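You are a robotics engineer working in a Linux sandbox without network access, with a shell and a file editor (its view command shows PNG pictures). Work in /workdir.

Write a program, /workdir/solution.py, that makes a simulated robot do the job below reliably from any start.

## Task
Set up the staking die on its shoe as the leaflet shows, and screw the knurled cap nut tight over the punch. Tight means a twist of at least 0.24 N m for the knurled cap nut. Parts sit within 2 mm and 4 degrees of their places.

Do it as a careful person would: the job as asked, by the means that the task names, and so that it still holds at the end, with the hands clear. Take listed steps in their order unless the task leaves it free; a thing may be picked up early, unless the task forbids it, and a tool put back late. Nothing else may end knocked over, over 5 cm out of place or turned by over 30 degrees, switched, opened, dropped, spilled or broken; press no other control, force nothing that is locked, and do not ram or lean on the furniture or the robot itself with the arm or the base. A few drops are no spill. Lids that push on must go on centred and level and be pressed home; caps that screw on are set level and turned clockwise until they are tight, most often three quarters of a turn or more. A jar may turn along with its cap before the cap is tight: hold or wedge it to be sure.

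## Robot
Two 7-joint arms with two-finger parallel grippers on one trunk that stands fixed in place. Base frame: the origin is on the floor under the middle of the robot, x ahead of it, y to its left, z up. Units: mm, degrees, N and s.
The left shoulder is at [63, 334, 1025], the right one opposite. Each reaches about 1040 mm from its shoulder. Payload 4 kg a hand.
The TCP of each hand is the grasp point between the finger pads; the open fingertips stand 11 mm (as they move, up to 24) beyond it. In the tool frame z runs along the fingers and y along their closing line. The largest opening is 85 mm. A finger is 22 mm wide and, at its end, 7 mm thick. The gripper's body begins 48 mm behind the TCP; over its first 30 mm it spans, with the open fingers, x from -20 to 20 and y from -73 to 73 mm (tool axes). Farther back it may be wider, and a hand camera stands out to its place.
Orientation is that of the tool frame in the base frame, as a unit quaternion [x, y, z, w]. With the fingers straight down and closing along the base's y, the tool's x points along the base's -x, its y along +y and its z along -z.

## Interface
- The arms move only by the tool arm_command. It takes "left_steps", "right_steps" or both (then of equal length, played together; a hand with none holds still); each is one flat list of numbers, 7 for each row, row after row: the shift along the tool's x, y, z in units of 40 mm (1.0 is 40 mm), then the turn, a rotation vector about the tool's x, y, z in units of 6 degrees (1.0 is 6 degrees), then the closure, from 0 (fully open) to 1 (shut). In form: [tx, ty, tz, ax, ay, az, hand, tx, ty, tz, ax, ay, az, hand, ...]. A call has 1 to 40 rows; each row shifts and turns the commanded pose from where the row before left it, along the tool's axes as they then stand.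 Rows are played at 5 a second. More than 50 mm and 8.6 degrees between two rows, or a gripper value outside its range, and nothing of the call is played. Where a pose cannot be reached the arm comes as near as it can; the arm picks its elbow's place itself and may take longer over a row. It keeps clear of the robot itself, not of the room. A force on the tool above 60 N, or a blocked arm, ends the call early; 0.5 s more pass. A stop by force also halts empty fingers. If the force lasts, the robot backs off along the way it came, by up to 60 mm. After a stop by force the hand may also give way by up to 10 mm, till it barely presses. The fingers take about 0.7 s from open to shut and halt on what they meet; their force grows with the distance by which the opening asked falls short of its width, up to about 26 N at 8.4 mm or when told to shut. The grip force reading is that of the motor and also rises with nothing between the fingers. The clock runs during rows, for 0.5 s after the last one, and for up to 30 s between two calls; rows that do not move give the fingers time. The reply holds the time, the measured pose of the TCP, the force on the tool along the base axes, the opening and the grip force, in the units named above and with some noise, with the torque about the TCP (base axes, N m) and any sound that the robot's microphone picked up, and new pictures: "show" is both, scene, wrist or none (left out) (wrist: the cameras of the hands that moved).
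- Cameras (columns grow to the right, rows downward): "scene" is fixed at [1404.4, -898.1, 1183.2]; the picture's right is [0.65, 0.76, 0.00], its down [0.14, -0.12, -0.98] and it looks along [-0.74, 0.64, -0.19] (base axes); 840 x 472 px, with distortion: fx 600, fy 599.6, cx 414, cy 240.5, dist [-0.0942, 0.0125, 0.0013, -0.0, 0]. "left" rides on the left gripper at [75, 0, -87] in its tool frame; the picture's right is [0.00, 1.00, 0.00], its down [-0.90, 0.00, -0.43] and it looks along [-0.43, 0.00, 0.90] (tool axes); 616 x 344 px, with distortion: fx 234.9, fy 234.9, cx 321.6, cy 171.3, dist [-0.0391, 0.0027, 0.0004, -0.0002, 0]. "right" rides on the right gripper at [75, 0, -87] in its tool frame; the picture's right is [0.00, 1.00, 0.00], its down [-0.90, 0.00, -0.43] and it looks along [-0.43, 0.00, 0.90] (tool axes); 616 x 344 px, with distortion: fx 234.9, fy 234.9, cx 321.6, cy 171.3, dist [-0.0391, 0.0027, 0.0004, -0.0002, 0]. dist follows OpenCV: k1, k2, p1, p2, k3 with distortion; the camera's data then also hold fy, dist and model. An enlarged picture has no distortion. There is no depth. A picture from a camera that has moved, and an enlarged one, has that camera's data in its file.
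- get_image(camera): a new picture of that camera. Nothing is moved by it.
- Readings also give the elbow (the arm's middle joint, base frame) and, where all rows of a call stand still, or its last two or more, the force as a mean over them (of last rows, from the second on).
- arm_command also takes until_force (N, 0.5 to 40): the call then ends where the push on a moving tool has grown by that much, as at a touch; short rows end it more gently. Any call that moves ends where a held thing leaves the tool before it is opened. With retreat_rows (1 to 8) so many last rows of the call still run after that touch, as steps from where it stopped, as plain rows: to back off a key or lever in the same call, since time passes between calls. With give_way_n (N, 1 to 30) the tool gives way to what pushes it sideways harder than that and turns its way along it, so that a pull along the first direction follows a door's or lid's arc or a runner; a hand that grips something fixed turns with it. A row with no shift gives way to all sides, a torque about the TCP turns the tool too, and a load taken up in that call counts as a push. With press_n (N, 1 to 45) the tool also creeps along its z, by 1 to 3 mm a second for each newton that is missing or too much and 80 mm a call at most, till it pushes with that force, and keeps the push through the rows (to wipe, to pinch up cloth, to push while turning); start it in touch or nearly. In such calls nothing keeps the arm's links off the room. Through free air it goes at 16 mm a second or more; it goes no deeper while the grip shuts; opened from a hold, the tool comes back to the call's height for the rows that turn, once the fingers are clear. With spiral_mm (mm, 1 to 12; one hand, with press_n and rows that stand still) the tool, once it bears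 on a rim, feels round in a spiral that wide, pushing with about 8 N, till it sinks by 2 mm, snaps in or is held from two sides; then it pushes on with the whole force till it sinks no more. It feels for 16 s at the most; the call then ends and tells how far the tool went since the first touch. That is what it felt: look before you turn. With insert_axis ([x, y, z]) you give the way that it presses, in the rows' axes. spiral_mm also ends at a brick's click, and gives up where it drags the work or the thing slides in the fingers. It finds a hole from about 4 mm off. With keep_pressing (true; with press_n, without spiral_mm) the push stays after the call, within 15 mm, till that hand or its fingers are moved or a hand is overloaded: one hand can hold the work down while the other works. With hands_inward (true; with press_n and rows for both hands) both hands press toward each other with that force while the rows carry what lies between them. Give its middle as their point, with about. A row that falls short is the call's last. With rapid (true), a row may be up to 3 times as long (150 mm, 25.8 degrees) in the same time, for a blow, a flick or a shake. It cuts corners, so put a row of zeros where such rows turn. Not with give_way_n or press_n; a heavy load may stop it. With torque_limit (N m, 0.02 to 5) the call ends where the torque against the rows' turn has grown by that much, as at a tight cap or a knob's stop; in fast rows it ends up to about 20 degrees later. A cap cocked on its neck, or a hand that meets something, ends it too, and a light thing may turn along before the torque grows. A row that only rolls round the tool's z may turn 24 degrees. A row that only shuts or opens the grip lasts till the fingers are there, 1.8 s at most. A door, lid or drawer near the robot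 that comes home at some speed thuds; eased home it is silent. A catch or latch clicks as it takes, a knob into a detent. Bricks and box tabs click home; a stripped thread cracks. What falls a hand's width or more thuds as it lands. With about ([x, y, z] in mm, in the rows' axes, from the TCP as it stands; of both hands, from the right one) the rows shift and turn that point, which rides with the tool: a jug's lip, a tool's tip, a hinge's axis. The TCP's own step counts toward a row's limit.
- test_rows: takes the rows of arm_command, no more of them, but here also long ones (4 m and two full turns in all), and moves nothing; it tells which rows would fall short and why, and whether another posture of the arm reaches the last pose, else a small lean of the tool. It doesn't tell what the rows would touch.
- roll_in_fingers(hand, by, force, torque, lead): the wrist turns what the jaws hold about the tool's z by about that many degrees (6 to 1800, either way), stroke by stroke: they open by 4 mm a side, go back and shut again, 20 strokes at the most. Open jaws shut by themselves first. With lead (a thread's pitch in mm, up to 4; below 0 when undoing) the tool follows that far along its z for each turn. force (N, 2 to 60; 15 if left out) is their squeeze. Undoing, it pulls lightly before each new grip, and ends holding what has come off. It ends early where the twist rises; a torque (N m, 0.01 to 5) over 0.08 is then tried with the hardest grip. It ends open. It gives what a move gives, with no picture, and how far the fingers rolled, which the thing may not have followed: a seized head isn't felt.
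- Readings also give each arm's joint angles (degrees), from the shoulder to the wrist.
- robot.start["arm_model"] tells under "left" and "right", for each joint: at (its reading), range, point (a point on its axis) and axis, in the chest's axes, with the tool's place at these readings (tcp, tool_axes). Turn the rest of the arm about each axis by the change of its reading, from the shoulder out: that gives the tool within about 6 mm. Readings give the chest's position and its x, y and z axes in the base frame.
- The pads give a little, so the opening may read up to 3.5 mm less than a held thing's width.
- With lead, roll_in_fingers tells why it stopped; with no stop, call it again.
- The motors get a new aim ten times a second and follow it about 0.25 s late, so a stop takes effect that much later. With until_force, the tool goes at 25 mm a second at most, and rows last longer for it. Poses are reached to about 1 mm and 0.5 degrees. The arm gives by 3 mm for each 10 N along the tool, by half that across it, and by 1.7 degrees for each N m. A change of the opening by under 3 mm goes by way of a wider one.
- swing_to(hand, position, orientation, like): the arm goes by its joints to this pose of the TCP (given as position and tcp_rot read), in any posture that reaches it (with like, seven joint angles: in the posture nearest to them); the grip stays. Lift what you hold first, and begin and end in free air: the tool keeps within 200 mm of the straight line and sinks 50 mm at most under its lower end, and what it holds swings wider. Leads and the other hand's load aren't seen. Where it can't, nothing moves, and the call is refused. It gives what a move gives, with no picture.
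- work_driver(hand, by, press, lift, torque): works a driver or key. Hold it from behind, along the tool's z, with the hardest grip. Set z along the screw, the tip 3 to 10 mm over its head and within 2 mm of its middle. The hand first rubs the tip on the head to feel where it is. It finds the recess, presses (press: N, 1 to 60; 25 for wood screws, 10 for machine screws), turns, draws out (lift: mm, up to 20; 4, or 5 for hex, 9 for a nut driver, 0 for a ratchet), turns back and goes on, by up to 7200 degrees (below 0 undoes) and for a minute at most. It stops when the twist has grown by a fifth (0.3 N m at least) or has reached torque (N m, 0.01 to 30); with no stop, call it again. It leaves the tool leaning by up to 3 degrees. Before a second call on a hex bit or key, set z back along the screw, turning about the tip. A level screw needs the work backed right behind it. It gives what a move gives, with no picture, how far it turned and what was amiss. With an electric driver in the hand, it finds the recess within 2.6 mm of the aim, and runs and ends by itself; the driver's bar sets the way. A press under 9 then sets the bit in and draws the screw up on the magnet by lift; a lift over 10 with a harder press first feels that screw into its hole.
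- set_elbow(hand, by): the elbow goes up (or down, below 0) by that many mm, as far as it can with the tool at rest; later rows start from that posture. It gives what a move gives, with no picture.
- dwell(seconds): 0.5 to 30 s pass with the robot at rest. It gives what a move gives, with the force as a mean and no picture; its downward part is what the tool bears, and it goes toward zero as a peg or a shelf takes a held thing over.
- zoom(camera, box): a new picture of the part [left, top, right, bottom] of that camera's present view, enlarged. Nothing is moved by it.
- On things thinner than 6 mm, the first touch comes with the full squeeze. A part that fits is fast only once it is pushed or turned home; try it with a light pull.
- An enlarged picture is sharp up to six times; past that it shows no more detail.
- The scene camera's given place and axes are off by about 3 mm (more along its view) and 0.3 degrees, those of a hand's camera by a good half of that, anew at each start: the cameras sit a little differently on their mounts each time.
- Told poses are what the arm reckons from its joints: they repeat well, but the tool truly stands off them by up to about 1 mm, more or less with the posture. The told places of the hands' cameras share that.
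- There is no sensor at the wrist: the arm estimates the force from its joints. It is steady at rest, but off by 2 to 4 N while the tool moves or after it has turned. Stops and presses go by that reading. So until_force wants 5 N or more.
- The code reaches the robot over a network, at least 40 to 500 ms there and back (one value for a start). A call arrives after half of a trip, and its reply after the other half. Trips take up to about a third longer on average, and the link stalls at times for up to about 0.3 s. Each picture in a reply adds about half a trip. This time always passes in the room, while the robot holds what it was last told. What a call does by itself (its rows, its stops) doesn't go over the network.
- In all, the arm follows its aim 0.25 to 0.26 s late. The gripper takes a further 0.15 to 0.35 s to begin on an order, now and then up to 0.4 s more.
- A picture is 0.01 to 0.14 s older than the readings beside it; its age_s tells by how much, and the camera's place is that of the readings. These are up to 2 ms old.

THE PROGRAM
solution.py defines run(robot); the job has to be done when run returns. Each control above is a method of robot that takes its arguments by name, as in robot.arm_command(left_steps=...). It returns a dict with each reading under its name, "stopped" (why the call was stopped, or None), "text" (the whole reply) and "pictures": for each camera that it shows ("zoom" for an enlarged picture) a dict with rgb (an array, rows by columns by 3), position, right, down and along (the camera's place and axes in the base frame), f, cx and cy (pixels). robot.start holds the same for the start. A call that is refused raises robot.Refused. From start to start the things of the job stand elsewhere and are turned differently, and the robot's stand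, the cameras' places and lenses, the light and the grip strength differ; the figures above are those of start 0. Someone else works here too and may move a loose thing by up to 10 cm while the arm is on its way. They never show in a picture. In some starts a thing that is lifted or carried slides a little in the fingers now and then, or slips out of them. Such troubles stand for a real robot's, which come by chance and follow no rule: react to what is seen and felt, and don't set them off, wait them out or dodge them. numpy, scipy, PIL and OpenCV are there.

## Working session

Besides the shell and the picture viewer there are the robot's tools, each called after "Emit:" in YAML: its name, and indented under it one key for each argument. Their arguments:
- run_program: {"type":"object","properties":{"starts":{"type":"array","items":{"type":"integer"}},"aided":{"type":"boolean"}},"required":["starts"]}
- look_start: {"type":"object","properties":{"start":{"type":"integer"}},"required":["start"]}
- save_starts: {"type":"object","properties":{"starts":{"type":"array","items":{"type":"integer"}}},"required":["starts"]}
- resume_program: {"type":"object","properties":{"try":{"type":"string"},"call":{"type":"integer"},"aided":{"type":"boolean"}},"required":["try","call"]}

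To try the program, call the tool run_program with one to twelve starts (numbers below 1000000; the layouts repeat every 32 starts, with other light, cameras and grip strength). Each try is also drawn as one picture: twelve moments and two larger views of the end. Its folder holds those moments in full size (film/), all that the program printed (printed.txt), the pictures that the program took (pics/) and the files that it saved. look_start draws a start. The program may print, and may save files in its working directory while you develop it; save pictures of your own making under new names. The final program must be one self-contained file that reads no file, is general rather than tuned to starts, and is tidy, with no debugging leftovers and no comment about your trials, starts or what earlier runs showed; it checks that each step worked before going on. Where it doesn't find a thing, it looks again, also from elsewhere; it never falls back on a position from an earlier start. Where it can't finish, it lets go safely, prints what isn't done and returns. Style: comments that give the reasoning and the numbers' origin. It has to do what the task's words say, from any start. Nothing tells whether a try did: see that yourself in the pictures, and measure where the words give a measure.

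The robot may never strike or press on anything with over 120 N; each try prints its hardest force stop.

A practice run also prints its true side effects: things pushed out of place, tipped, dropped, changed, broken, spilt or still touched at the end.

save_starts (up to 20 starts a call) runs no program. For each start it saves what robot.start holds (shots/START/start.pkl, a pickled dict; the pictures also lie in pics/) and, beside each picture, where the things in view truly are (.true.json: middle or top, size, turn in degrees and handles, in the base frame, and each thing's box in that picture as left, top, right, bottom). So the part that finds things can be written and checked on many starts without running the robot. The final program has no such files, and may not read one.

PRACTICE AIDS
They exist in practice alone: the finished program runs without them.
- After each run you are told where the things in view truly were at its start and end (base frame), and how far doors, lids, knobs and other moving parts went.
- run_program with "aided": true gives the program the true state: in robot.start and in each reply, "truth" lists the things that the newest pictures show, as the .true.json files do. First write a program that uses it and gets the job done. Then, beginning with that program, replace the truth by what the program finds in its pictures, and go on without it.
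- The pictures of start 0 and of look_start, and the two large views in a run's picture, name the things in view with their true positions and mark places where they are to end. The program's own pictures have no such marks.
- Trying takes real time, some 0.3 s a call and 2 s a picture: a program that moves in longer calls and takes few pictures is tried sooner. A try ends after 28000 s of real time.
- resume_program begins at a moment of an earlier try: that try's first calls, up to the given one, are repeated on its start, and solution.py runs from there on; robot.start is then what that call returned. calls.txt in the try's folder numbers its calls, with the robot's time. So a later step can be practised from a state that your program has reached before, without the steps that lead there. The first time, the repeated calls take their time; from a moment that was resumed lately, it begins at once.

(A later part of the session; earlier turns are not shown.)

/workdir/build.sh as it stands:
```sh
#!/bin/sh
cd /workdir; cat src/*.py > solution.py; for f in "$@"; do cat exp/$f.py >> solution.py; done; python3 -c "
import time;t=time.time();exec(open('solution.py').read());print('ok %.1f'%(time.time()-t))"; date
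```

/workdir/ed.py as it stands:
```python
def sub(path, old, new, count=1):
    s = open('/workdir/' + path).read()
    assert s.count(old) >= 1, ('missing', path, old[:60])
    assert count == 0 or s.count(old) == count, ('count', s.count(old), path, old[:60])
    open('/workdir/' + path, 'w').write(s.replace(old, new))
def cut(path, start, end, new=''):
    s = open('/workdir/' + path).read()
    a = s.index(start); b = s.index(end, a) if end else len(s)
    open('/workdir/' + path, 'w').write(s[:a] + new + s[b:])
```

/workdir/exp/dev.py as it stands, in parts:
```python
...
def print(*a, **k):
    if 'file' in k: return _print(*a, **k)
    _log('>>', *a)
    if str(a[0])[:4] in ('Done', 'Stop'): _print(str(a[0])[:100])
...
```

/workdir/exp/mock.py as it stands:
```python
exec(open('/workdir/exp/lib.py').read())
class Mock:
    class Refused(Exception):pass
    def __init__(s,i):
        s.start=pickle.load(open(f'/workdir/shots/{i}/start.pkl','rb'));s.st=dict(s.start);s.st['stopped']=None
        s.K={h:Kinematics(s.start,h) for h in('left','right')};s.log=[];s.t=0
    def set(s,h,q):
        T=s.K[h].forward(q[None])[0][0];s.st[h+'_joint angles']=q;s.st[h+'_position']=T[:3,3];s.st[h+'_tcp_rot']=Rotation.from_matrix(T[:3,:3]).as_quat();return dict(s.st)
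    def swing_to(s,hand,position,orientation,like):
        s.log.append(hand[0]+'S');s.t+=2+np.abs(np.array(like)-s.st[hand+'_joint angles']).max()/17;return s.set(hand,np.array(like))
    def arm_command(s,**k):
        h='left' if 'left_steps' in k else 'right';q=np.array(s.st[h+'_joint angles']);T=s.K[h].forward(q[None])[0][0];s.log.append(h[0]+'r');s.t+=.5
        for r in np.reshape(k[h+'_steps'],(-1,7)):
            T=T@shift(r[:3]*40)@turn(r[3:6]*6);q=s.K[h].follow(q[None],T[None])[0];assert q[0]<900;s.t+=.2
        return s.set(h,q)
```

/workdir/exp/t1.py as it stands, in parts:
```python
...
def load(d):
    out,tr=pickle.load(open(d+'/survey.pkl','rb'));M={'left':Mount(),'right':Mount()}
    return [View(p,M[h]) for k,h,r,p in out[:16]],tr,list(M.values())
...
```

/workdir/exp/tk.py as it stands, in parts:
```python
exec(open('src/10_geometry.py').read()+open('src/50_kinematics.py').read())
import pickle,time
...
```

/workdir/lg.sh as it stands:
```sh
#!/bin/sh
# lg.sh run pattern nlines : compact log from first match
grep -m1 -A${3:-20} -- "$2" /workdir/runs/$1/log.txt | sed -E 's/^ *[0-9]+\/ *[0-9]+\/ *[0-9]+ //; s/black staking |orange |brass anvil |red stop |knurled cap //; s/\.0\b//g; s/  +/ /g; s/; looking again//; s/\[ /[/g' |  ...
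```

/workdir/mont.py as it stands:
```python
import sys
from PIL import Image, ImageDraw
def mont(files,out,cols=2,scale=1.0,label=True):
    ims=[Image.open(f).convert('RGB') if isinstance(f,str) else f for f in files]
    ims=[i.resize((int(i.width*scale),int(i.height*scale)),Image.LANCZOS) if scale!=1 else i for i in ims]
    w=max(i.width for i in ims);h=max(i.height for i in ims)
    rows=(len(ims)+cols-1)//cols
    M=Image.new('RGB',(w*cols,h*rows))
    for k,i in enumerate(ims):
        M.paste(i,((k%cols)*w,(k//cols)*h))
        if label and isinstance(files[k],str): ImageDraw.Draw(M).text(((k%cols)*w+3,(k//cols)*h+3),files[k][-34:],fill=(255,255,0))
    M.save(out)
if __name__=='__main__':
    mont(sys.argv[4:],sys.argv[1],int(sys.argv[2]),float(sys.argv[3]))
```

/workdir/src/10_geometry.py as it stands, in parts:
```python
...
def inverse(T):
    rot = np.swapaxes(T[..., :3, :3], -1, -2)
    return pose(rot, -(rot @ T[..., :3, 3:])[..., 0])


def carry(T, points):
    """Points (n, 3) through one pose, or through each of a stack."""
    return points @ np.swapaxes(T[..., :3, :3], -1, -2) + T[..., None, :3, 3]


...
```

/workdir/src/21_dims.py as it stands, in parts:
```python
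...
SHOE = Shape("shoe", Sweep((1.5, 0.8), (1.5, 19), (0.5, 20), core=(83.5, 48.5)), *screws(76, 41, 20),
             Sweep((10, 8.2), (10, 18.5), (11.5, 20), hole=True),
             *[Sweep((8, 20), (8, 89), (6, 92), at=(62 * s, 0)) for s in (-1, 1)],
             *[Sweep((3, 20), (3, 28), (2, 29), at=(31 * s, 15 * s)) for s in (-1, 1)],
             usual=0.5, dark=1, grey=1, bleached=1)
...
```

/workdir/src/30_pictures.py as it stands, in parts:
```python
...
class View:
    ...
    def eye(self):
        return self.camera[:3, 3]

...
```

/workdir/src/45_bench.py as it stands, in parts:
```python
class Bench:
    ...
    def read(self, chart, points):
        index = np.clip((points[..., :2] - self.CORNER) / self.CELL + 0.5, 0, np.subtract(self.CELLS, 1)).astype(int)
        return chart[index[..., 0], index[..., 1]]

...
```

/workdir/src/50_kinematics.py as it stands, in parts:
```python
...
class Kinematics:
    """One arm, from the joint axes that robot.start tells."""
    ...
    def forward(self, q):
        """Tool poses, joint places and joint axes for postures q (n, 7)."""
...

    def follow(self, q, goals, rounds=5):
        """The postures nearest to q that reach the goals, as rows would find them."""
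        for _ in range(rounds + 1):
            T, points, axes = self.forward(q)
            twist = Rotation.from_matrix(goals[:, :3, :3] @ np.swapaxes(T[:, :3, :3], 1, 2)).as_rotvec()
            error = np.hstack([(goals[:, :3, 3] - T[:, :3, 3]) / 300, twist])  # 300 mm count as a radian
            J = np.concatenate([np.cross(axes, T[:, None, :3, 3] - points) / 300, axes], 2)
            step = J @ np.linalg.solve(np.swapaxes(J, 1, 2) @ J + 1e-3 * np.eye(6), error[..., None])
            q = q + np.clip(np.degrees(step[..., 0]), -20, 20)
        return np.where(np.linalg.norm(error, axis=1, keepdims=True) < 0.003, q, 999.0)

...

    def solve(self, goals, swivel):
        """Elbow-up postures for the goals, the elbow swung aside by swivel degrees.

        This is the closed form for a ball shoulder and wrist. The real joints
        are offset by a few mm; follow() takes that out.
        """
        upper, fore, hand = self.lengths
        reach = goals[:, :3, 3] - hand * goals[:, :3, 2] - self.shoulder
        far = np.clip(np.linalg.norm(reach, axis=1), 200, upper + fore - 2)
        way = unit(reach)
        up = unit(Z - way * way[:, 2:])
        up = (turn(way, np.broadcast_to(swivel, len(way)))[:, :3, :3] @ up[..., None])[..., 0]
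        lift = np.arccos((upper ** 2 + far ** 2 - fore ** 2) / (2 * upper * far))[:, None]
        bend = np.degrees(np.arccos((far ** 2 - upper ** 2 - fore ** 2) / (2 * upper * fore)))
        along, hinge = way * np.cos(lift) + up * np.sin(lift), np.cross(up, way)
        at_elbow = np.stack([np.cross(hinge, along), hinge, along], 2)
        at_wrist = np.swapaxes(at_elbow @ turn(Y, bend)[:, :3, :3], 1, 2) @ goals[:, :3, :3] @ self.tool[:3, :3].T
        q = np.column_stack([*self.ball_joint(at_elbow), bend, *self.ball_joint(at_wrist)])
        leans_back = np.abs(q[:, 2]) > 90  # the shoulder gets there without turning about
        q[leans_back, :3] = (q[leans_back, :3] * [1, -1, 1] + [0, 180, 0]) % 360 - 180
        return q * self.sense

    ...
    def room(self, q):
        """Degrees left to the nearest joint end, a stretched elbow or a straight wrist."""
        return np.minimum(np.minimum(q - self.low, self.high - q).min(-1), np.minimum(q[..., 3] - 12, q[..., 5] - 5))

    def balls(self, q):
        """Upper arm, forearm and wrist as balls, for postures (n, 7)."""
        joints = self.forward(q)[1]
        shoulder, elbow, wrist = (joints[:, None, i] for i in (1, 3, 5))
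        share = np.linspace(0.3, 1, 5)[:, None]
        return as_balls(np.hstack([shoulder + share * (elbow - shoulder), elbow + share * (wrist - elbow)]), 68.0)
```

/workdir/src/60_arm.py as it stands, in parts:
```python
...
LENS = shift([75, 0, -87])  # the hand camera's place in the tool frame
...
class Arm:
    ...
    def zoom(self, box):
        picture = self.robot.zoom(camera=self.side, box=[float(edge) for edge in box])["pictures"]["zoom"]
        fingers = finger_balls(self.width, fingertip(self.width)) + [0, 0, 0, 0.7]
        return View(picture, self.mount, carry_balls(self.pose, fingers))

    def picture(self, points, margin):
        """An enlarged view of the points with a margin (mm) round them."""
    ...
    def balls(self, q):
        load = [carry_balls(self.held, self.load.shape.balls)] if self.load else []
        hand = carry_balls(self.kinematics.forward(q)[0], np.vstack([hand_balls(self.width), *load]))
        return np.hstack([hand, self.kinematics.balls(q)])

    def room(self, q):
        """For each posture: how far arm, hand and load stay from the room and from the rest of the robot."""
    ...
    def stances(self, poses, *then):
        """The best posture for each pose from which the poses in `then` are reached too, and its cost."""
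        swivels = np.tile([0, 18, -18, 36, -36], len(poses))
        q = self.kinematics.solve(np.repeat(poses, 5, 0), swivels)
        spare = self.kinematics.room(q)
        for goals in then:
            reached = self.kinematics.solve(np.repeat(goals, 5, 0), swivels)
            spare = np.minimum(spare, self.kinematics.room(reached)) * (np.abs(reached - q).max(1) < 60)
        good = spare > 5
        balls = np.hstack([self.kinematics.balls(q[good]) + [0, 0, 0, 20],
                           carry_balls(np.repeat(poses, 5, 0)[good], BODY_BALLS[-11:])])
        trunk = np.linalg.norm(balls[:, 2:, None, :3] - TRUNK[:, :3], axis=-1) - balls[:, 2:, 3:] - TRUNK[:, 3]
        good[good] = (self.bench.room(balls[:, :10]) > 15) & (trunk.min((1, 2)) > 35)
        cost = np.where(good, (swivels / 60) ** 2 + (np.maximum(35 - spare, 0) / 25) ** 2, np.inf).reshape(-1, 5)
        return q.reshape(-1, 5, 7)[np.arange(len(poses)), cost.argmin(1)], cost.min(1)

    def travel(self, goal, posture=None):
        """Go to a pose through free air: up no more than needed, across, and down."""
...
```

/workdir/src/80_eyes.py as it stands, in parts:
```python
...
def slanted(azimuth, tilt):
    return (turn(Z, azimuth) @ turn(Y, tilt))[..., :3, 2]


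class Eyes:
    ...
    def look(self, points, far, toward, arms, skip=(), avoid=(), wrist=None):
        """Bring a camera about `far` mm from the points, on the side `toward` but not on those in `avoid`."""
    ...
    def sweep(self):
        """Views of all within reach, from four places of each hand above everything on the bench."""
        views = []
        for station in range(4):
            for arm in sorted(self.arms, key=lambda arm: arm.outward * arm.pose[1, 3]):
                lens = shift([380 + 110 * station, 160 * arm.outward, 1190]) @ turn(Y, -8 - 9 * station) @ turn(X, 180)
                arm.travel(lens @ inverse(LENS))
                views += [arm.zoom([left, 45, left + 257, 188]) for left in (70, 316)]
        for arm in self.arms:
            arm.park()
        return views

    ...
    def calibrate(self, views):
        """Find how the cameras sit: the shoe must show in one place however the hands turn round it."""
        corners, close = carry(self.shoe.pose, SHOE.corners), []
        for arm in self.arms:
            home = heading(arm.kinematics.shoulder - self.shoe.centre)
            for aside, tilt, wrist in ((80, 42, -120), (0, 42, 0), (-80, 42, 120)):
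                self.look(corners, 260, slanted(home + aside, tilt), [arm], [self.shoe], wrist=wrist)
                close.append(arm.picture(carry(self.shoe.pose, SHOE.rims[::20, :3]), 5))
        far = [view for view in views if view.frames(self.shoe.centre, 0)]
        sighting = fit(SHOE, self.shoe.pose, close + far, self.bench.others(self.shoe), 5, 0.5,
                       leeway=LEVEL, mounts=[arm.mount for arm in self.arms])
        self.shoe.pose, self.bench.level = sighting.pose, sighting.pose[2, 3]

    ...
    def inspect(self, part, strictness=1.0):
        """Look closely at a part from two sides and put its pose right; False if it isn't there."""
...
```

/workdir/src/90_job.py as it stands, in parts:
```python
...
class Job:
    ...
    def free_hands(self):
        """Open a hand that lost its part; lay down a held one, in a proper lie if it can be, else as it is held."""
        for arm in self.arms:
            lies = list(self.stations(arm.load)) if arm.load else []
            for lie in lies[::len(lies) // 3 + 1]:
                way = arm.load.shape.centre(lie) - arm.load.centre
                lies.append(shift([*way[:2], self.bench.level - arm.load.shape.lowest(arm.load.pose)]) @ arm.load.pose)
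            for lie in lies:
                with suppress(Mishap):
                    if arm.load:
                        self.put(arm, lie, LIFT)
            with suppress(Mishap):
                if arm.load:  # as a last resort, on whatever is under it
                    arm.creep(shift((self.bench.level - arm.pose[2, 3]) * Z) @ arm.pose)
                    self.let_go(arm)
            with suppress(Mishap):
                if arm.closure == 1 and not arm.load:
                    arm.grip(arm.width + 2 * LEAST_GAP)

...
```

```bash
cd /workdir && cat > exp/t4.py <<'EOF'
exec(open('/workdir/exp/lib.py').read())
import glob,sys
np.set_printoptions(precision=0,suppress=True,linewidth=200)
out=[]
for f in sorted(glob.glob('/workdir/runs/%s*/rows.pkl'%sys.argv[1])):
    st,rows=pickle.load(open(f,'rb'));K={h:Kinematics(st,h) for h in('left','right')};seen=0
    for n,h,q,T,poses,q1,T1 in rows:
        k=K[h]
        if np.abs(q-q1).max()<8: continue
        if np.linalg.norm((T-T1)[:3,3])<3:
            seen+=1
            if seen>2: continue
        last=np.argmin(np.linalg.norm((poses-T1)[:,:3,3],axis=1)+100*np.linalg.norm((poses-T1)[:,:3,:3],axis=(1,2)))
        p=q[None]
        for P in poses[:last+1]: p=k.follow(p,P[None],3)
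        p=p[0]
        if p[0]>900: continue
        e=k.forward(np.array([q,p,q1]))[1][:,3]
        out.append((np.linalg.norm(e[1]-e[2])+999*(f[-12:-9]=='391' and n==31),f[-12:-9],n,h[0],last+1,len(poses),q,p,q1,e[0],e[1],e[2]))
out.sort(key=lambda o:-o[0])
print(len(out),np.quantile([o[0] for o in out],[.5,.8,.9]))
for o in out[:14]:print('%.0f'%o[0],*o[1:])
EOF
export OMP_NUM_THREADS=1; python3 exp/t4.py 031 | sed -E 's/\.//g; s/  +/ /g'
```

```text
122 [2 3 5]
1021 391 31 l 4 16 [ -7 23 -46 127 87 19 -18] [ -81 13 -119 127 36 30 31] [ -71 15 -113 126 44 34 25] [ 215 357 1415] [ 60 423 1436] [ 80 432 1433]
23 389 31 l 20 20 [ -1 24 -46 132 109 29 -12] [ -2 55 7 63 -44 88 107] [ -5 55 -2 62 -39 86 104] [ 225 340 1412] [ 405 345 1266] [ 404 368 1264]
19 389 38 r 3 3 [ 65 25 38 124 -105 19 -1] [ 79 7 48 127 -50 13 -52] [ 91 9 62 127 -58 16 -44] [ 142 -168 1404] [ 78 -276 1442] [ 68 -260 1440]
18 399 32 l 26 26 [ 14 27 -38 123 98 32 -7] [ 6 45 13 90 -62 68 130] [ 10 45 18 90 -65 71 131] [ 246 290 1400] [ 356 303 1323] [ 357 286 1319]
10 389 201 l 25 25 [ 6 62 -1 50 -6 74 134] [65 65 10 73 59 86 43] [67 65 13 73 57 84 45] [ 429 293 1223] [ 225 -13 1205] [ 216 -17 1204]
7 399 14 r 5 6 [ 28 4 -2 98 10 64 -33] [ 25 15 0 89 13 53 -30] [ 28 15 5 89 11 53 -29] [ 89 -321 1445] [ 159 -291 1432] [ 156 -284 1432]
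7 399 17 l 6 6 [ 28 4 -1 98 9 64 -33] [ 25 15 1 89 12 53 -29] [ 29 15 6 89 10 53 -28] [ 89 320 1444] [ 158 289 1432] [ 157 282 1431]
7 389 13 r 5 6 [ 29 4 -1 98 10 64 -33] [ 25 15 2 89 12 53 -29] [ 29 15 6 89 11 53 -28] [ 88 -321 1445] [ 158 -289 1432] [ 157 -283 1431]
6 391 13 l 6 6 [ 28 4 -2 98 9 64 -33] [ 25 15 1 89 13 53 -30] [ 29 14 6 89 11 53 -28] [ 89 320 1444] [ 159 290 1432] [ 155 284 1432]
6 389 113 l 3 3 [ 20 67 -5 40 15 53 -27] [ 20 63 -6 30 14 66 -24] [ 20 62 -5 32 14 65 -24] [ 425 201 1188] [ 414 204 1215] [ 411 206 1221]
6 399 27 r 14 15 [ 24 26 6 77 11 44 -25] [ 8 -15 14 108 3 77 5] [ 11 -16 15 108 3 77 4] [ 232 -259 1402] [ -47 -352 1431] [ -51 -356 1430]
6 389 25 l 14 15 [ 24 26 6 77 12 44 -25] [ 8 -15 13 108 3 77 5] [ 10 -16 15 108 3 76 4] [ 233 260 1402] [ -47 351 1431] [ -50 355 1430]
5 389 215 l 11 11 [ 20 29 4 92 -22 51 -7] [48 56 7 57 12 49 11] [49 56 9 57 11 49 11] [ 253 264 1393] [ 298 74 1259] [ 295 70 1257]
5 391 26 r 14 15 [ 24 26 6 77 12 44 -25] [ 8 -15 13 108 3 77 5] [ 10 -16 15 108 3 77 4] [ 232 -260 1402] [ -47 -350 1431] [ -48 -355 1431]
```

```bash
cd /workdir && python3 - <<'EOF'
from ed import *
K='src/50_kinematics.py'
cut(K,'    def follow(','    def solve(','''    def follow(self, q, goals):
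        """The postures nearest to q that reach the goals; out of range where none does."""
        for _ in range(9):
            T, points, axes = self.forward(q)
            twist = Rotation.from_matrix(goals[:, :3, :3] @ np.swapaxes(T[:, :3, :3], 1, 2)).as_rotvec()
            error = np.hstack([(goals[:, :3, 3] - T[:, :3, 3]) / 300, twist])  # 300 mm count as a radian
            there = np.linalg.norm(error, axis=1, keepdims=True) < 0.002
            if there.all():
                break
            J = np.concatenate([np.cross(axes, T[:, None, :3, 3] - points) / 300, axes], 2)
            step = J @ np.linalg.solve(np.swapaxes(J, 1, 2) @ J + 1e-3 * np.eye(6), error[..., None])
            q = q + np.clip(np.degrees(step[..., 0]), -20, 20)
        return np.where(there, q, 999.0)

    def trace(self, posture, path):
        """The postures that rows go through on a path: bit by bit, the robot turns its joints as little as it can."""
        postures = [posture]
        for goals in np.split(path, range(3, len(path), 3)):
            postures += list(self.follow(np.tile(postures[-1], (len(goals), 1)), goals))
            if self.room(postures[-1]) < 0:
                break
        return np.array(postures[1:])

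''')
sub(K,'q[..., 5] - 5))','q[..., 5] - 12))')
sub(K,'''"""Upper arm, forearm and wrist as balls, for postures (n, 7)."""''','''"""Upper arm and forearm as balls, for postures (n, 7); they are up to 65 mm in radius."""''')
sub(K,'68.0)','80.0)')
A='src/60_arm.py'
sub(A,'self.kinematics.balls(q[good]) + [0, 0, 0, 20]','self.kinematics.balls(q[good]) + [0, 0, 0, 12]')
E='src/80_eyes.py'
sub(E,'''                self.look(corners, 260, slanted(home + aside, tilt), [arm], [self.shoe], wrist=wrist)
                close.append(arm.picture(carry(self.shoe.pose, SHOE.rims[::20, :3]), 5))
''','''                with suppress(Mishap):
                    self.look(corners, 260, slanted(home + aside, tilt), [arm], [self.shoe], wrist=wrist)
                    close.append(arm.picture(carry(self.shoe.pose, SHOE.rims[::20, :3]), 5))
''')
sub(E,'''                arm.travel(lens @ inverse(LENS))
                views += [arm.zoom([left, 45, left + 257, 188]) for left in (70, 316)]
''','''                with suppress(Mishap):
                    arm.travel(lens @ inverse(LENS))
                views += [arm.zoom([left, 45, left + 257, 188]) for left in (70, 316)]
''')
EOF
export OMP_NUM_THREADS=1; cat exp/t3.py; time python3 exp/t3.py 2>&1 | tail -12 | cut -c1-150
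```

```text
exec(open('/workdir/exp/mock.py').read())
Arm.zoom=lambda *a:None
for i in range(32):
    r=Mock(i);j=Job(r);t=time.time()
    try:j.eyes.sweep();print(i,round(r.t),end='; ')
    except Mishap as e:print(i,r.log,e,[a.joints.round() for a in j.arms])
0 35; 1 49; 2 49; 3 50; 4 52; 5 58; 6 50; 7 54; 8 45; 9 56; 10 48; 11 45; 12 51; 13 45; 14 54; 15 51; 16 55; 17 49; 18 59; 19 51; 20 50; 21 50; 22 53;
real	0m23.668s
user	0m23.095s
sys	0m0.473s
```

```bash
cd /workdir && ./build.sh dev
```

```text
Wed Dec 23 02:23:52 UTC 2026
```

Emit:
run_program:
  starts: [387,390,391,395,396,397,398,402,403,404,406,407]
  aided: true

```text
start 387: the program ran to its end; ended at 752 s after 401 calls; force stops 0; side effects: none; picture: runs/032_start387/film.png
truly, at the start (base frame, mm): brass anvil bush middle [547.0, 19.0, 752.0], turned 30.0 degrees; orange nest plate middle [631.0, -31.0, 748.0], turned 161.0 degrees; punch plate middle [508.0, 245.0, 757.0], turned -1.0 degrees; black staking punch middle [791.0, -27.0, 747.0], turned -19.0 degrees; red stop collar middle [631.0, 227.0, 760.0], turned 99.0 degrees; red stop collar middle [800.0, 275.0, 754.0], turned -89.0 degrees; knurled cap nut middle [696.0, 171.0, 766.0], turned -43.0 degrees; leaflet middle [633.0, 401.0, 873.0], turned 3.0 degrees
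truly, at the end (base frame, mm): brass anvil bush middle [565.0, 155.0, 760.0], turned 55.0 degrees; orange nest plate middle [565.0, 155.0, 768.0], turned -180.0 degrees; punch plate middle [565.0, 155.0, 814.0], turned 0.0 degrees; black staking punch middle [565.0, 155.0, 807.0], turned 169.0 degrees; red stop collar middle [627.0, 155.0, 780.0], turned 82.0 degrees; red stop collar middle [503.0, 155.0, 780.0], turned -125.0 degrees; knurled cap nut middle [565.0, 155.0, 830.0], turned -104.0 degrees; leaflet middle [633.0, 401.0, 873.0], turned 3.0 degrees
Done: the die is set up, and the cap nut is home and stands a twist of 0.56 N m.

start 390: the program ran to its end; ended at 838 s after 403 calls; force stops 0; side effects: none; picture: runs/032_start390/film.png
truly, at the start (base frame, mm): brass anvil bush middle [587.0, -12.0, 752.0], turned -92.0 degrees; orange nest plate middle [518.0, -76.0, 748.0], turned 88.0 degrees; punch plate middle [520.0, 164.0, 757.0], turned -160.0 degrees; black staking punch middle [598.0, -93.0, 747.0], turned 79.0 degrees; red stop collar middle [418.0, -19.0, 766.0], turned 78.0 degrees; red stop collar middle [802.0, 13.0, 754.0], turned -90.0 degrees; knurled cap nut middle [791.0, 154.0, 752.0], turned -134.0 degrees; leaflet middle [542.0, 352.0, 873.0], turned -2.0 degrees
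truly, at the end (base frame, mm): brass anvil bush middle [565.0, 55.0, 760.0], turned -125.0 degrees; orange nest plate middle [565.0, 55.0, 768.0], turned -180.0 degrees; punch plate middle [565.0, 55.0, 814.0], turned 180.0 degrees; black staking punch middle [564.0, 55.0, 807.0], turned -143.0 degrees; red stop collar middle [503.0, 55.0, 780.0], turned 81.0 degrees; red stop collar middle [627.0, 55.0, 780.0], turned -131.0 degrees; knurled cap nut middle [565.0, 55.0, 830.0], turned -136.0 degrees; leaflet middle [542.0, 352.0, 873.0], turned -2.0 degrees
Done: the die is set up, and the cap nut is home and stands a twist of 0.49 N m.

start 391: the program ran to its end; ended at 847 s after 424 calls; force stops 0; side effects: none; picture: runs/032_start391/film.png
truly, at the start (base frame, mm): brass anvil bush middle [776.0, -35.0, 753.0], turned 143.0 degrees; orange nest plate middle [380.0, -85.0, 762.0], turned 86.0 degrees; punch plate middle [450.0, 118.0, 762.0], turned -104.0 degrees; black staking punch middle [588.0, -108.0, 747.0], turned 18.0 degrees; red stop collar middle [684.0, -149.0, 760.0], turned -19.0 degrees; red stop collar middle [746.0, 195.0, 760.0], turned -92.0 degrees; knurled cap nut middle [637.0, -38.0, 752.0], turned -143.0 degrees; leaflet middle [582.0, 349.0, 873.0], turned 7.0 degrees
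truly, at the end (base frame, mm): brass anvil bush middle [565.0, 55.0, 760.0], turned 119.0 degrees; orange nest plate middle [565.0, 55.0, 768.0], turned -180.0 degrees; punch plate middle [565.0, 55.0, 814.0], turned -180.0 degrees; black staking punch middle [565.0, 55.0, 807.0], turned 165.0 degrees; red stop collar middle [503.0, 55.0, 780.0], turned -10.0 degrees; red stop collar middle [627.0, 55.0, 780.0], turned -129.0 degrees; knurled cap nut middle [565.0, 55.0, 830.0], turned -170.0 degrees; leaflet middle [582.0, 349.0, 873.0], turned 7.0 degrees
Done: the die is set up, and the cap nut is home and stands a twist of 0.44 N m.

start 395: the program ran to its end; ended at 877 s after 476 calls; force stops 0; side effects: none; picture: runs/032_start395/film.png
truly, at the start (base frame, mm): brass anvil bush middle [739.0, 71.0, 752.0], turned -17.0 degrees; orange nest plate middle [453.0, -67.0, 748.0], turned -115.0 degrees; punch plate middle [516.0, 171.0, 766.0], turned 175.0 degrees; black staking punch middle [761.0, -152.0, 747.0], turned 54.0 degrees; red stop collar middle [608.0, -201.0, 774.0], turned 66.0 degrees; red stop collar middle [519.0, -171.0, 760.0], turned 102.0 degrees; knurled cap nut middle [658.0, 78.0, 752.0], turned -111.0 degrees; scorched impeller middle [787.0, -313.0, 756.0], turned -45.0 degrees; leaflet middle [848.0, 157.0, 873.0], turned -46.0 degrees
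truly, at the end (base frame, mm): brass anvil bush middle [580.0, -7.0, 760.0], turned 1.0 degrees; orange nest plate middle [580.0, -7.0, 768.0], turned -45.0 degrees; punch plate middle [579.0, -7.0, 814.0], turned 135.0 degrees; black staking punch middle [579.0, -7.0, 807.0], turned 127.0 degrees; red stop collar middle [624.0, -51.0, 780.0], turned 73.0 degrees; red stop collar middle [536.0, 37.0, 780.0], turned 126.0 degrees; knurled cap nut middle [579.0, -7.0, 830.0], turned -150.0 degrees
Done: the die is set up, and the cap nut is home and stands a twist of 0.39 N m.

start 396: the program ran to its end; ended at 723 s after 380 calls; force stops 0; side effects: none; picture: runs/032_start396/film.png
truly, at the start (base frame, mm): brass anvil bush middle [642.0, -4.0, 752.0], turned 63.0 degrees; orange nest plate middle [517.0, 204.0, 748.0], turned -33.0 degrees; punch plate middle [400.0, 125.0, 768.0], turned 90.0 degrees; black staking punch middle [624.0, 223.0, 747.0], turned 95.0 degrees; red stop collar middle [713.0, 34.0, 774.0], turned -61.0 degrees; red stop collar middle [478.0, -102.0, 760.0], turned 86.0 degrees; knurled cap nut middle [572.0, 10.0, 752.0], turned 76.0 degrees; leaflet middle [630.0, 389.0, 873.0], turned -5.0 degrees
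truly, at the end (base frame, mm): brass anvil bush middle [565.0, 105.0, 760.0], turned 83.0 degrees; orange nest plate middle [565.0, 105.0, 768.0], turned 0.0 degrees; punch plate middle [565.0, 105.0, 814.0], turned 0.0 degrees; black staking punch middle [566.0, 105.0, 807.0], turned 131.0 degrees; red stop collar middle [503.0, 105.0, 780.0], turned -122.0 degrees; red stop collar middle [627.0, 105.0, 780.0], turned 96.0 degrees; knurled cap nut middle [565.0, 105.0, 830.0], turned 62.0 degrees; leaflet middle [630.0, 389.0, 873.0], turned -5.0 degrees
Done: the die is set up, and the cap nut is home and stands a twist of 0.54 N m.

start 397: the program ran to its end; ended at 471 s after 250 calls; force stops 0; side effects: none; picture: runs/032_start397/film.png
truly, at the start (base frame, mm): brass anvil bush middle [547.0, 303.0, 752.0], turned -46.0 degrees; orange nest plate middle [567.0, -35.0, 748.0], turned -162.0 degrees; punch plate middle [351.0, 226.0, 767.0], turned -107.0 degrees; black staking punch middle [448.0, 273.0, 747.0], turned -44.0 degrees; red stop collar middle [548.0, 222.0, 760.0], turned -62.0 degrees; red stop collar middle [643.0, 292.0, 760.0], turned 102.0 degrees; knurled cap nut middle [583.0, 42.0, 752.0], turned 98.0 degrees; leaflet middle [532.0, 459.0, 873.0], turned -2.0 degrees
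truly, at the end (base frame, mm): brass anvil bush middle [515.0, 155.0, 760.0], turned -50.0 degrees; orange nest plate middle [515.0, 155.0, 768.0], turned -180.0 degrees; punch plate middle [351.0, 226.0, 767.0], turned -107.0 degrees; black staking punch middle [448.0, 273.0, 747.0], turned -44.0 degrees; red stop collar middle [577.0, 155.0, 780.0], turned -73.0 degrees; red stop collar middle [453.0, 155.0, 780.0], turned 50.0 degrees; knurled cap nut middle [583.0, 42.0, 752.0], turned 98.0 degrees; leaflet middle [532.0, 459.0, 873.0], turned -2.0 degrees
Stopped, as the punch plate would not go into its place. Not done: punch plate, black staking punch,

start 398: the program ran to its end; ended at 373 s after 182 calls; force stops 0; side effects: none; picture: runs/032_start398/film.png
truly, at the start (base frame, mm): brass anvil bush middle [671.0, 188.0, 752.0], turned 126.0 degrees; orange nest plate middle [496.0, -105.0, 758.0], turned 163.0 degrees; punch plate middle [500.0, 152.0, 763.0], turned 13.0 degrees; black staking punch middle [710.0, -95.0, 753.0], turned -98.0 degrees; red stop collar middle [462.0, 69.0, 766.0], turned -174.0 degrees; red stop collar middle [635.0, -108.0, 760.0], turned -108.0 degrees; knurled cap nut middle [752.0, 194.0, 752.0], turned 158.0 degrees; leaflet middle [667.0, 336.0, 873.0], turned -1.0 degrees
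truly, at the end (base frame, mm): brass anvil bush middle [615.0, 55.0, 760.0], turned 105.0 degrees; orange nest plate middle [548.0, -33.0, 748.0], turned 169.0 degrees; punch plate middle [500.0, 152.0, 763.0], turned 13.0 degrees; black staking punch middle [710.0, -95.0, 753.0], turned -98.0 degrees; red stop collar middle [462.0, 69.0, 766.0], turned -174.0 degrees; red stop collar middle [635.0, -108.0, 760.0], turned -108.0 degrees; knurled cap nut middle [752.0, 194.0, 752.0], turned 158.0 degrees
Stopped, as the orange nest plate would not go into its place. Not done: orange nest plate, red stop

start 402: the program ran to its end; ended at 1350 s after 715 calls; force stops 0; side effects: none; picture: runs/032_start402/film.png
truly, at the start (base frame, mm): brass anvil bush middle [500.0, -137.0, 752.0], turned -95.0 degrees; orange nest plate middle [545.0, -55.0, 748.0], turned -118.0 degrees; punch plate middle [405.0, 158.0, 763.0], turned -33.0 degrees; black staking punch middle [649.0, -84.0, 747.0], turned -160.0 degrees; red stop collar middle [648.0, -18.0, 760.0], turned -132.0 degrees; red stop collar middle [794.0, 175.0, 760.0], turned -75.0 degrees; knurled cap nut middle [750.0, -33.0, 766.0], turned 0.0 degrees; leaflet middle [591.0, 349.0, 873.0], turned -4.0 degrees
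truly, at the end (base frame, mm): brass anvil bush middle [565.0, 55.0, 760.0], turned -62.0 degrees; orange nest plate middle [565.0, 55.0, 768.0], turned -180.0 degrees; punch plate middle [565.0, 55.0, 814.0], turned 0.0 degrees; black staking punch middle [564.0, 55.0, 807.0], turned -164.0 degrees; red stop collar middle [503.0, 55.0, 780.0], turned -86.0 degrees; red stop collar middle [627.0, 55.0, 780.0], turned -66.0 degrees; knurled cap nut middle [565.0, 55.0, 830.0], turned 2.0 degrees; leaflet middle [591.0, 349.0, 873.0], turned -4.0 degrees
Done: the die is set up, and the cap nut is home and stands a twist of 0.54 N m.

start 403: the program ran to its end; ended at 779 s after 414 calls; force stops 0; side effects: none; picture: runs/032_start403/film.png
truly, at the start (base frame, mm): brass anvil bush middle [768.0, -3.0, 752.0], turned 37.0 degrees; orange nest plate middle [373.0, 154.0, 759.0], turned -117.0 degrees; punch plate middle [525.0, -82.0, 754.0], turned -165.0 degrees; black staking punch middle [425.0, 24.0, 747.0], turned -140.0 degrees; red stop collar middle [474.0, 171.0, 760.0], turned -129.0 degrees; red stop collar middle [539.0, 248.0, 760.0], turned 116.0 degrees; knurled cap nut middle [594.0, 3.0, 752.0], turned 0.0 degrees; leaflet middle [569.0, 414.0, 873.0], turned 4.0 degrees
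truly, at the end (base frame, mm): brass anvil bush middle [515.0, 105.0, 760.0], turned 28.0 degrees; orange nest plate middle [515.0, 105.0, 768.0], turned 180.0 degrees; punch plate middle [515.0, 105.0, 814.0], turned 180.0 degrees; black staking punch middle [515.0, 105.0, 807.0], turned -177.0 degrees; red stop collar middle [577.0, 105.0, 780.0], turned -140.0 degrees; red stop collar middle [453.0, 105.0, 780.0], turned 109.0 degrees; knurled cap nut middle [515.0, 105.0, 830.0], turned -51.0 degrees; leaflet middle [569.0, 414.0, 873.0], turned 4.0 degrees
Done: the die is set up, and the cap nut is home and stands a twist of 0.51 N m.

start 404: the program ran to its end; ended at 894 s after 460 calls; force stops 0; side effects: none; picture: runs/032_start404/film.png
truly, at the start (base frame, mm): brass anvil bush middle [636.0, 225.0, 752.0], turned -113.0 degrees; orange nest plate middle [509.0, -118.0, 748.0], turned -97.0 degrees; punch plate middle [337.0, 38.0, 758.0], turned -109.0 degrees; black staking punch middle [597.0, -131.0, 747.0], turned 104.0 degrees; red stop collar middle [722.0, 198.0, 760.0], turned 160.0 degrees; red stop collar middle [587.0, -76.0, 760.0], turned -138.0 degrees; knurled cap nut middle [825.0, 150.0, 752.0], turned 171.0 degrees; leaflet middle [652.0, 361.0, 873.0], turned -1.0 degrees
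truly, at the end (base frame, mm): brass anvil bush middle [565.0, 55.0, 760.0], turned -117.0 degrees; orange nest plate middle [565.0, 55.0, 768.0], turned 0.0 degrees; punch plate middle [565.0, 55.0, 814.0], turned 0.0 degrees; black staking punch middle [565.0, 55.0, 807.0], turned -151.0 degrees; red stop collar middle [627.0, 55.0, 780.0], turned 144.0 degrees; red stop collar middle [503.0, 55.0, 780.0], turned -129.0 degrees; knurled cap nut middle [565.0, 55.0, 830.0], turned 97.0 degrees; leaflet middle [652.0, 361.0, 873.0], turned -1.0 degrees
Done: the die is set up, and the cap nut is home and stands a twist of 0.43 N m.

start 406: the program ran to its end; ended at 1437 s after 740 calls; force stops 0; side effects: none; picture: runs/032_start406/film.png
truly, at the start (base frame, mm): brass anvil bush middle [531.0, 17.0, 752.0], turned -30.0 degrees; orange nest plate middle [355.0, -81.0, 756.0], turned 180.0 degrees; punch plate middle [422.0, 142.0, 767.0], turned 38.0 degrees; black staking punch middle [630.0, -82.0, 747.0], turned 65.0 degrees; red stop collar middle [616.0, 6.0, 760.0], turned 93.0 degrees; red stop collar middle [540.0, 237.0, 760.0], turned -88.0 degrees; knurled cap nut middle [822.0, 159.0, 752.0], turned -12.0 degrees; leaflet middle [614.0, 408.0, 873.0], turned 5.0 degrees
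truly, at the end (base frame, mm): brass anvil bush middle [565.0, 105.0, 760.0], turned -18.0 degrees; orange nest plate middle [565.0, 105.0, 768.0], turned 180.0 degrees; punch plate middle [565.0, 105.0, 814.0], turned 0.0 degrees; black staking punch middle [565.0, 106.0, 807.0], turned 156.0 degrees; red stop collar middle [503.0, 105.0, 780.0], turned 108.0 degrees; red stop collar middle [627.0, 105.0, 780.0], turned -105.0 degrees; knurled cap nut middle [565.0, 105.0, 830.0], turned -88.0 degrees; leaflet middle [614.0, 408.0, 873.0], turned 5.0 degrees
Done: the die is set up, and the cap nut is home and stands a twist of 0.41 N m.

start 407: the program ran to its end; ended at 862 s after 408 calls; force stops 0; side effects: none; picture: runs/032_start407/film.png
truly, at the start (base frame, mm): brass anvil bush middle [441.0, -93.0, 752.0], turned -12.0 degrees; orange nest plate middle [286.0, -111.0, 752.0], turned -86.0 degrees; punch plate middle [464.0, 175.0, 757.0], turned 18.0 degrees; black staking punch middle [765.0, 82.0, 747.0], turned -91.0 degrees; red stop collar middle [571.0, -109.0, 760.0], turned 92.0 degrees; red stop collar middle [395.0, -171.0, 760.0], turned -90.0 degrees; knurled cap nut middle [655.0, -14.0, 766.0], turned -65.0 degrees; leaflet middle [520.0, 348.0, 873.0], turned -2.0 degrees
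truly, at the end (base frame, mm): brass anvil bush middle [515.0, 55.0, 760.0], turned 9.0 degrees; orange nest plate middle [515.0, 55.0, 768.0], turned 0.0 degrees; punch plate middle [515.0, 55.0, 814.0], turned 0.0 degrees; black staking punch middle [516.0, 55.0, 807.0], turned 148.0 degrees; red stop collar middle [577.0, 55.0, 780.0], turned 117.0 degrees; red stop collar middle [453.0, 55.0, 780.0], turned -91.0 degrees; knurled cap nut middle [515.0, 55.0, 830.0], turned -94.0 degrees; leaflet middle [520.0, 348.0, 873.0], turned -2.0 degrees
Done: the die is set up, and the cap nut is home and stands a twist of 0.43 N m.
```

```bash
cd /workdir; cat > ms.sh <<'EOF'
#!/bin/sh
# mishap summary of a batch
for d in /workdir/runs/$1_*; do echo "${d##*start}: $(grep -E '>>|says|inspect.*False|STATION|twist [0-9.]* [lr]' $d/log.txt | grep -v Done | sed -E 's/^ *[0-9]+\/ *[0-9]+\/ *[0-9]+ c([0-9]+) /\1 /; s/black staking |orange |brass anvil |red stop |knurled cap //; s/punch plate/plate/; s/nest plate/nest/; s/>> //; s/; looking again//; s/plan .*STATION.*/ST/; s/inspect (.*) False.*/no \1/; s/it slipped out.*/slip/; s/it is not where.*/moved/; s/the fingers find no room.*/noroom/; s/the fingers did not.*/nohold/' | cut -c1-60| uniq -c -f1 | sed -E 's/^ +1 //; s/^ +([0-9]+) /\1x /' | tr '\n' ';')"; done
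EOF
chmod +x ms.sh; ./ms.sh 032; ./lg.sh 032_start398 "add rack" 24 140;  ./lg.sh 032_start397 "inspect punch plate" 3 140
```

```text
387: 42   says ['right hand out of reach, approached as far as th;201 punch: the right arm found no clear way;391 twist 0.56 left [25.0];
390: 231 nut: moved;238 no nut;395 twist 0.49 left [32.0];
391: 114 collar: moved;121 no collar;415 twist 0.44 left [32.0];
395: 229 punch: the right arm found no clear way;468 twist 0.39 right [22.0];
396: 372 twist 0.54 left [30.0];
397: 116 collar: slip;14x 159 plate: the right arm found no clear way;250 Stopped, as the plate would not go into its place. Not d;
398: 90 nest: slip;98 no nest;13x 109 nest: noroom;181 Stopped, as the nest would not go into its place. Not do;
402: 83 nest: moved;90 no nest;392 twist 0.52 left [30.0];549 twist 0.55 left [-21.0];706 twist 0.54 left [64.0];
403: 46   says ['right hand out of reach, approached as far as th;203 ST;404 twist 0.51 left [29.0];
404: 61 bush: slip;69 no bush;142 collar: moved;153 no collar;293 nut: slip;452 twist 0.43 left [26.0];
406: 226 punch: it has slid too far in the fingers;243 no punch;298 punch: it has slid too far in the fingers;17x 321 no punch;729 twist 0.41 left [23.0];
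407: 400 twist 0.43 right [30.0];
c46 add rack with pegs [775.9 20.1 767.8] y-0 t0.1 0.74/3940 0.74/3939
c46 add rack with ribs [451.3 20. 746.2] y-0 t0 0.46/2375 0.46/2374
c46 add nest plate [497.1 -105.3 757.4] y163 t11.9 0.76/1317 0.76/1317
c46 add punch plate [500.9 152. 762.1] y13 t7.4 0.76/1831 0.76/1812
c46 add bush [672.4 188.5 751.9] y176 t2.3 0.36/150 0.37/149
c46 add collar [463.5 68.7 765.3] y-44 t0.2 0.49/533 0.49/525
c46 add collar [635.9 -108.1 759.8] y152 t0.2 0.41/456 0.40/448
c46 add punch [457. -52.1 748.7] y-179 t87.5 0.30/147 0.37/138
c46 add nut [752.6 193.5 753.4] y-152 t0.9 0.44/289 0.45/289
c55 inspect bush True [672. 187.9 751.9] y-51 t0.2 0.62/277 0.62/276 [([671, 188, 752], 0)]
c55 plan left cost 1.4 w28 lean 0 th 0 
c59 creep short 0.5 [-1.3 0.4 1.4]
c60 took 28.1 35.1 last look 0.62/165
c63 load shift [-0.1 -0.1 0.2] turn [-0.2 -0.2 -0. ] [615.7 54.2 779.7] y-72 t0.3 0.56/131 0.56/131 [([616, 54, 780], 0)]
c64 drift [-0.6 0.1 -0. ] [0.1 -0. -0.1] 0.40/508
c66 creep short 1.5 [-1.3 2.6 2.8]
c75 drift [-0.6 0. -0.3] [-0. -0. -0.] 0.50/1542
c75 inspect bush True [615.8 54.9 761. ] y-73 t0.1 0.69/319 0.69/319 [([615, 55, 760], 0)]
c82 inspect nest plate True [496.5 -104.7 757.3] y163 t11.8 0.77/952 0.77/947 [([496, -105, 758], 12)]
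c82 plan left cost 1.9 w56 lean 12 th 0 
c87 creep short 1.1 [0. 0.8 2.5]
c88 took 56 34.4 last look 0.69/465
c90 >> nest plate: it slipped out of the fingers
c98 inspect nest plate False [615.8 55. 768.1] y-0 t0.1 0.10/-22 0.08/-35 [([548, -33, 748], 180)]
c158 inspect punch plate True [350.9 227.7 768.4] y-107 t8.1 0.66/1103 0.66/1103 [([351, 226, 767], 8)]
c158 plan right cost 0.4 w52 lean 8 th 0 
c159 >> punch plate: the right arm found no clear way
c165 inspect punch plate True [350.5 226.5 765.5] y73 t8.2 0.67/1120 0.67/1120 [([351, 226, 767], 8)]
```

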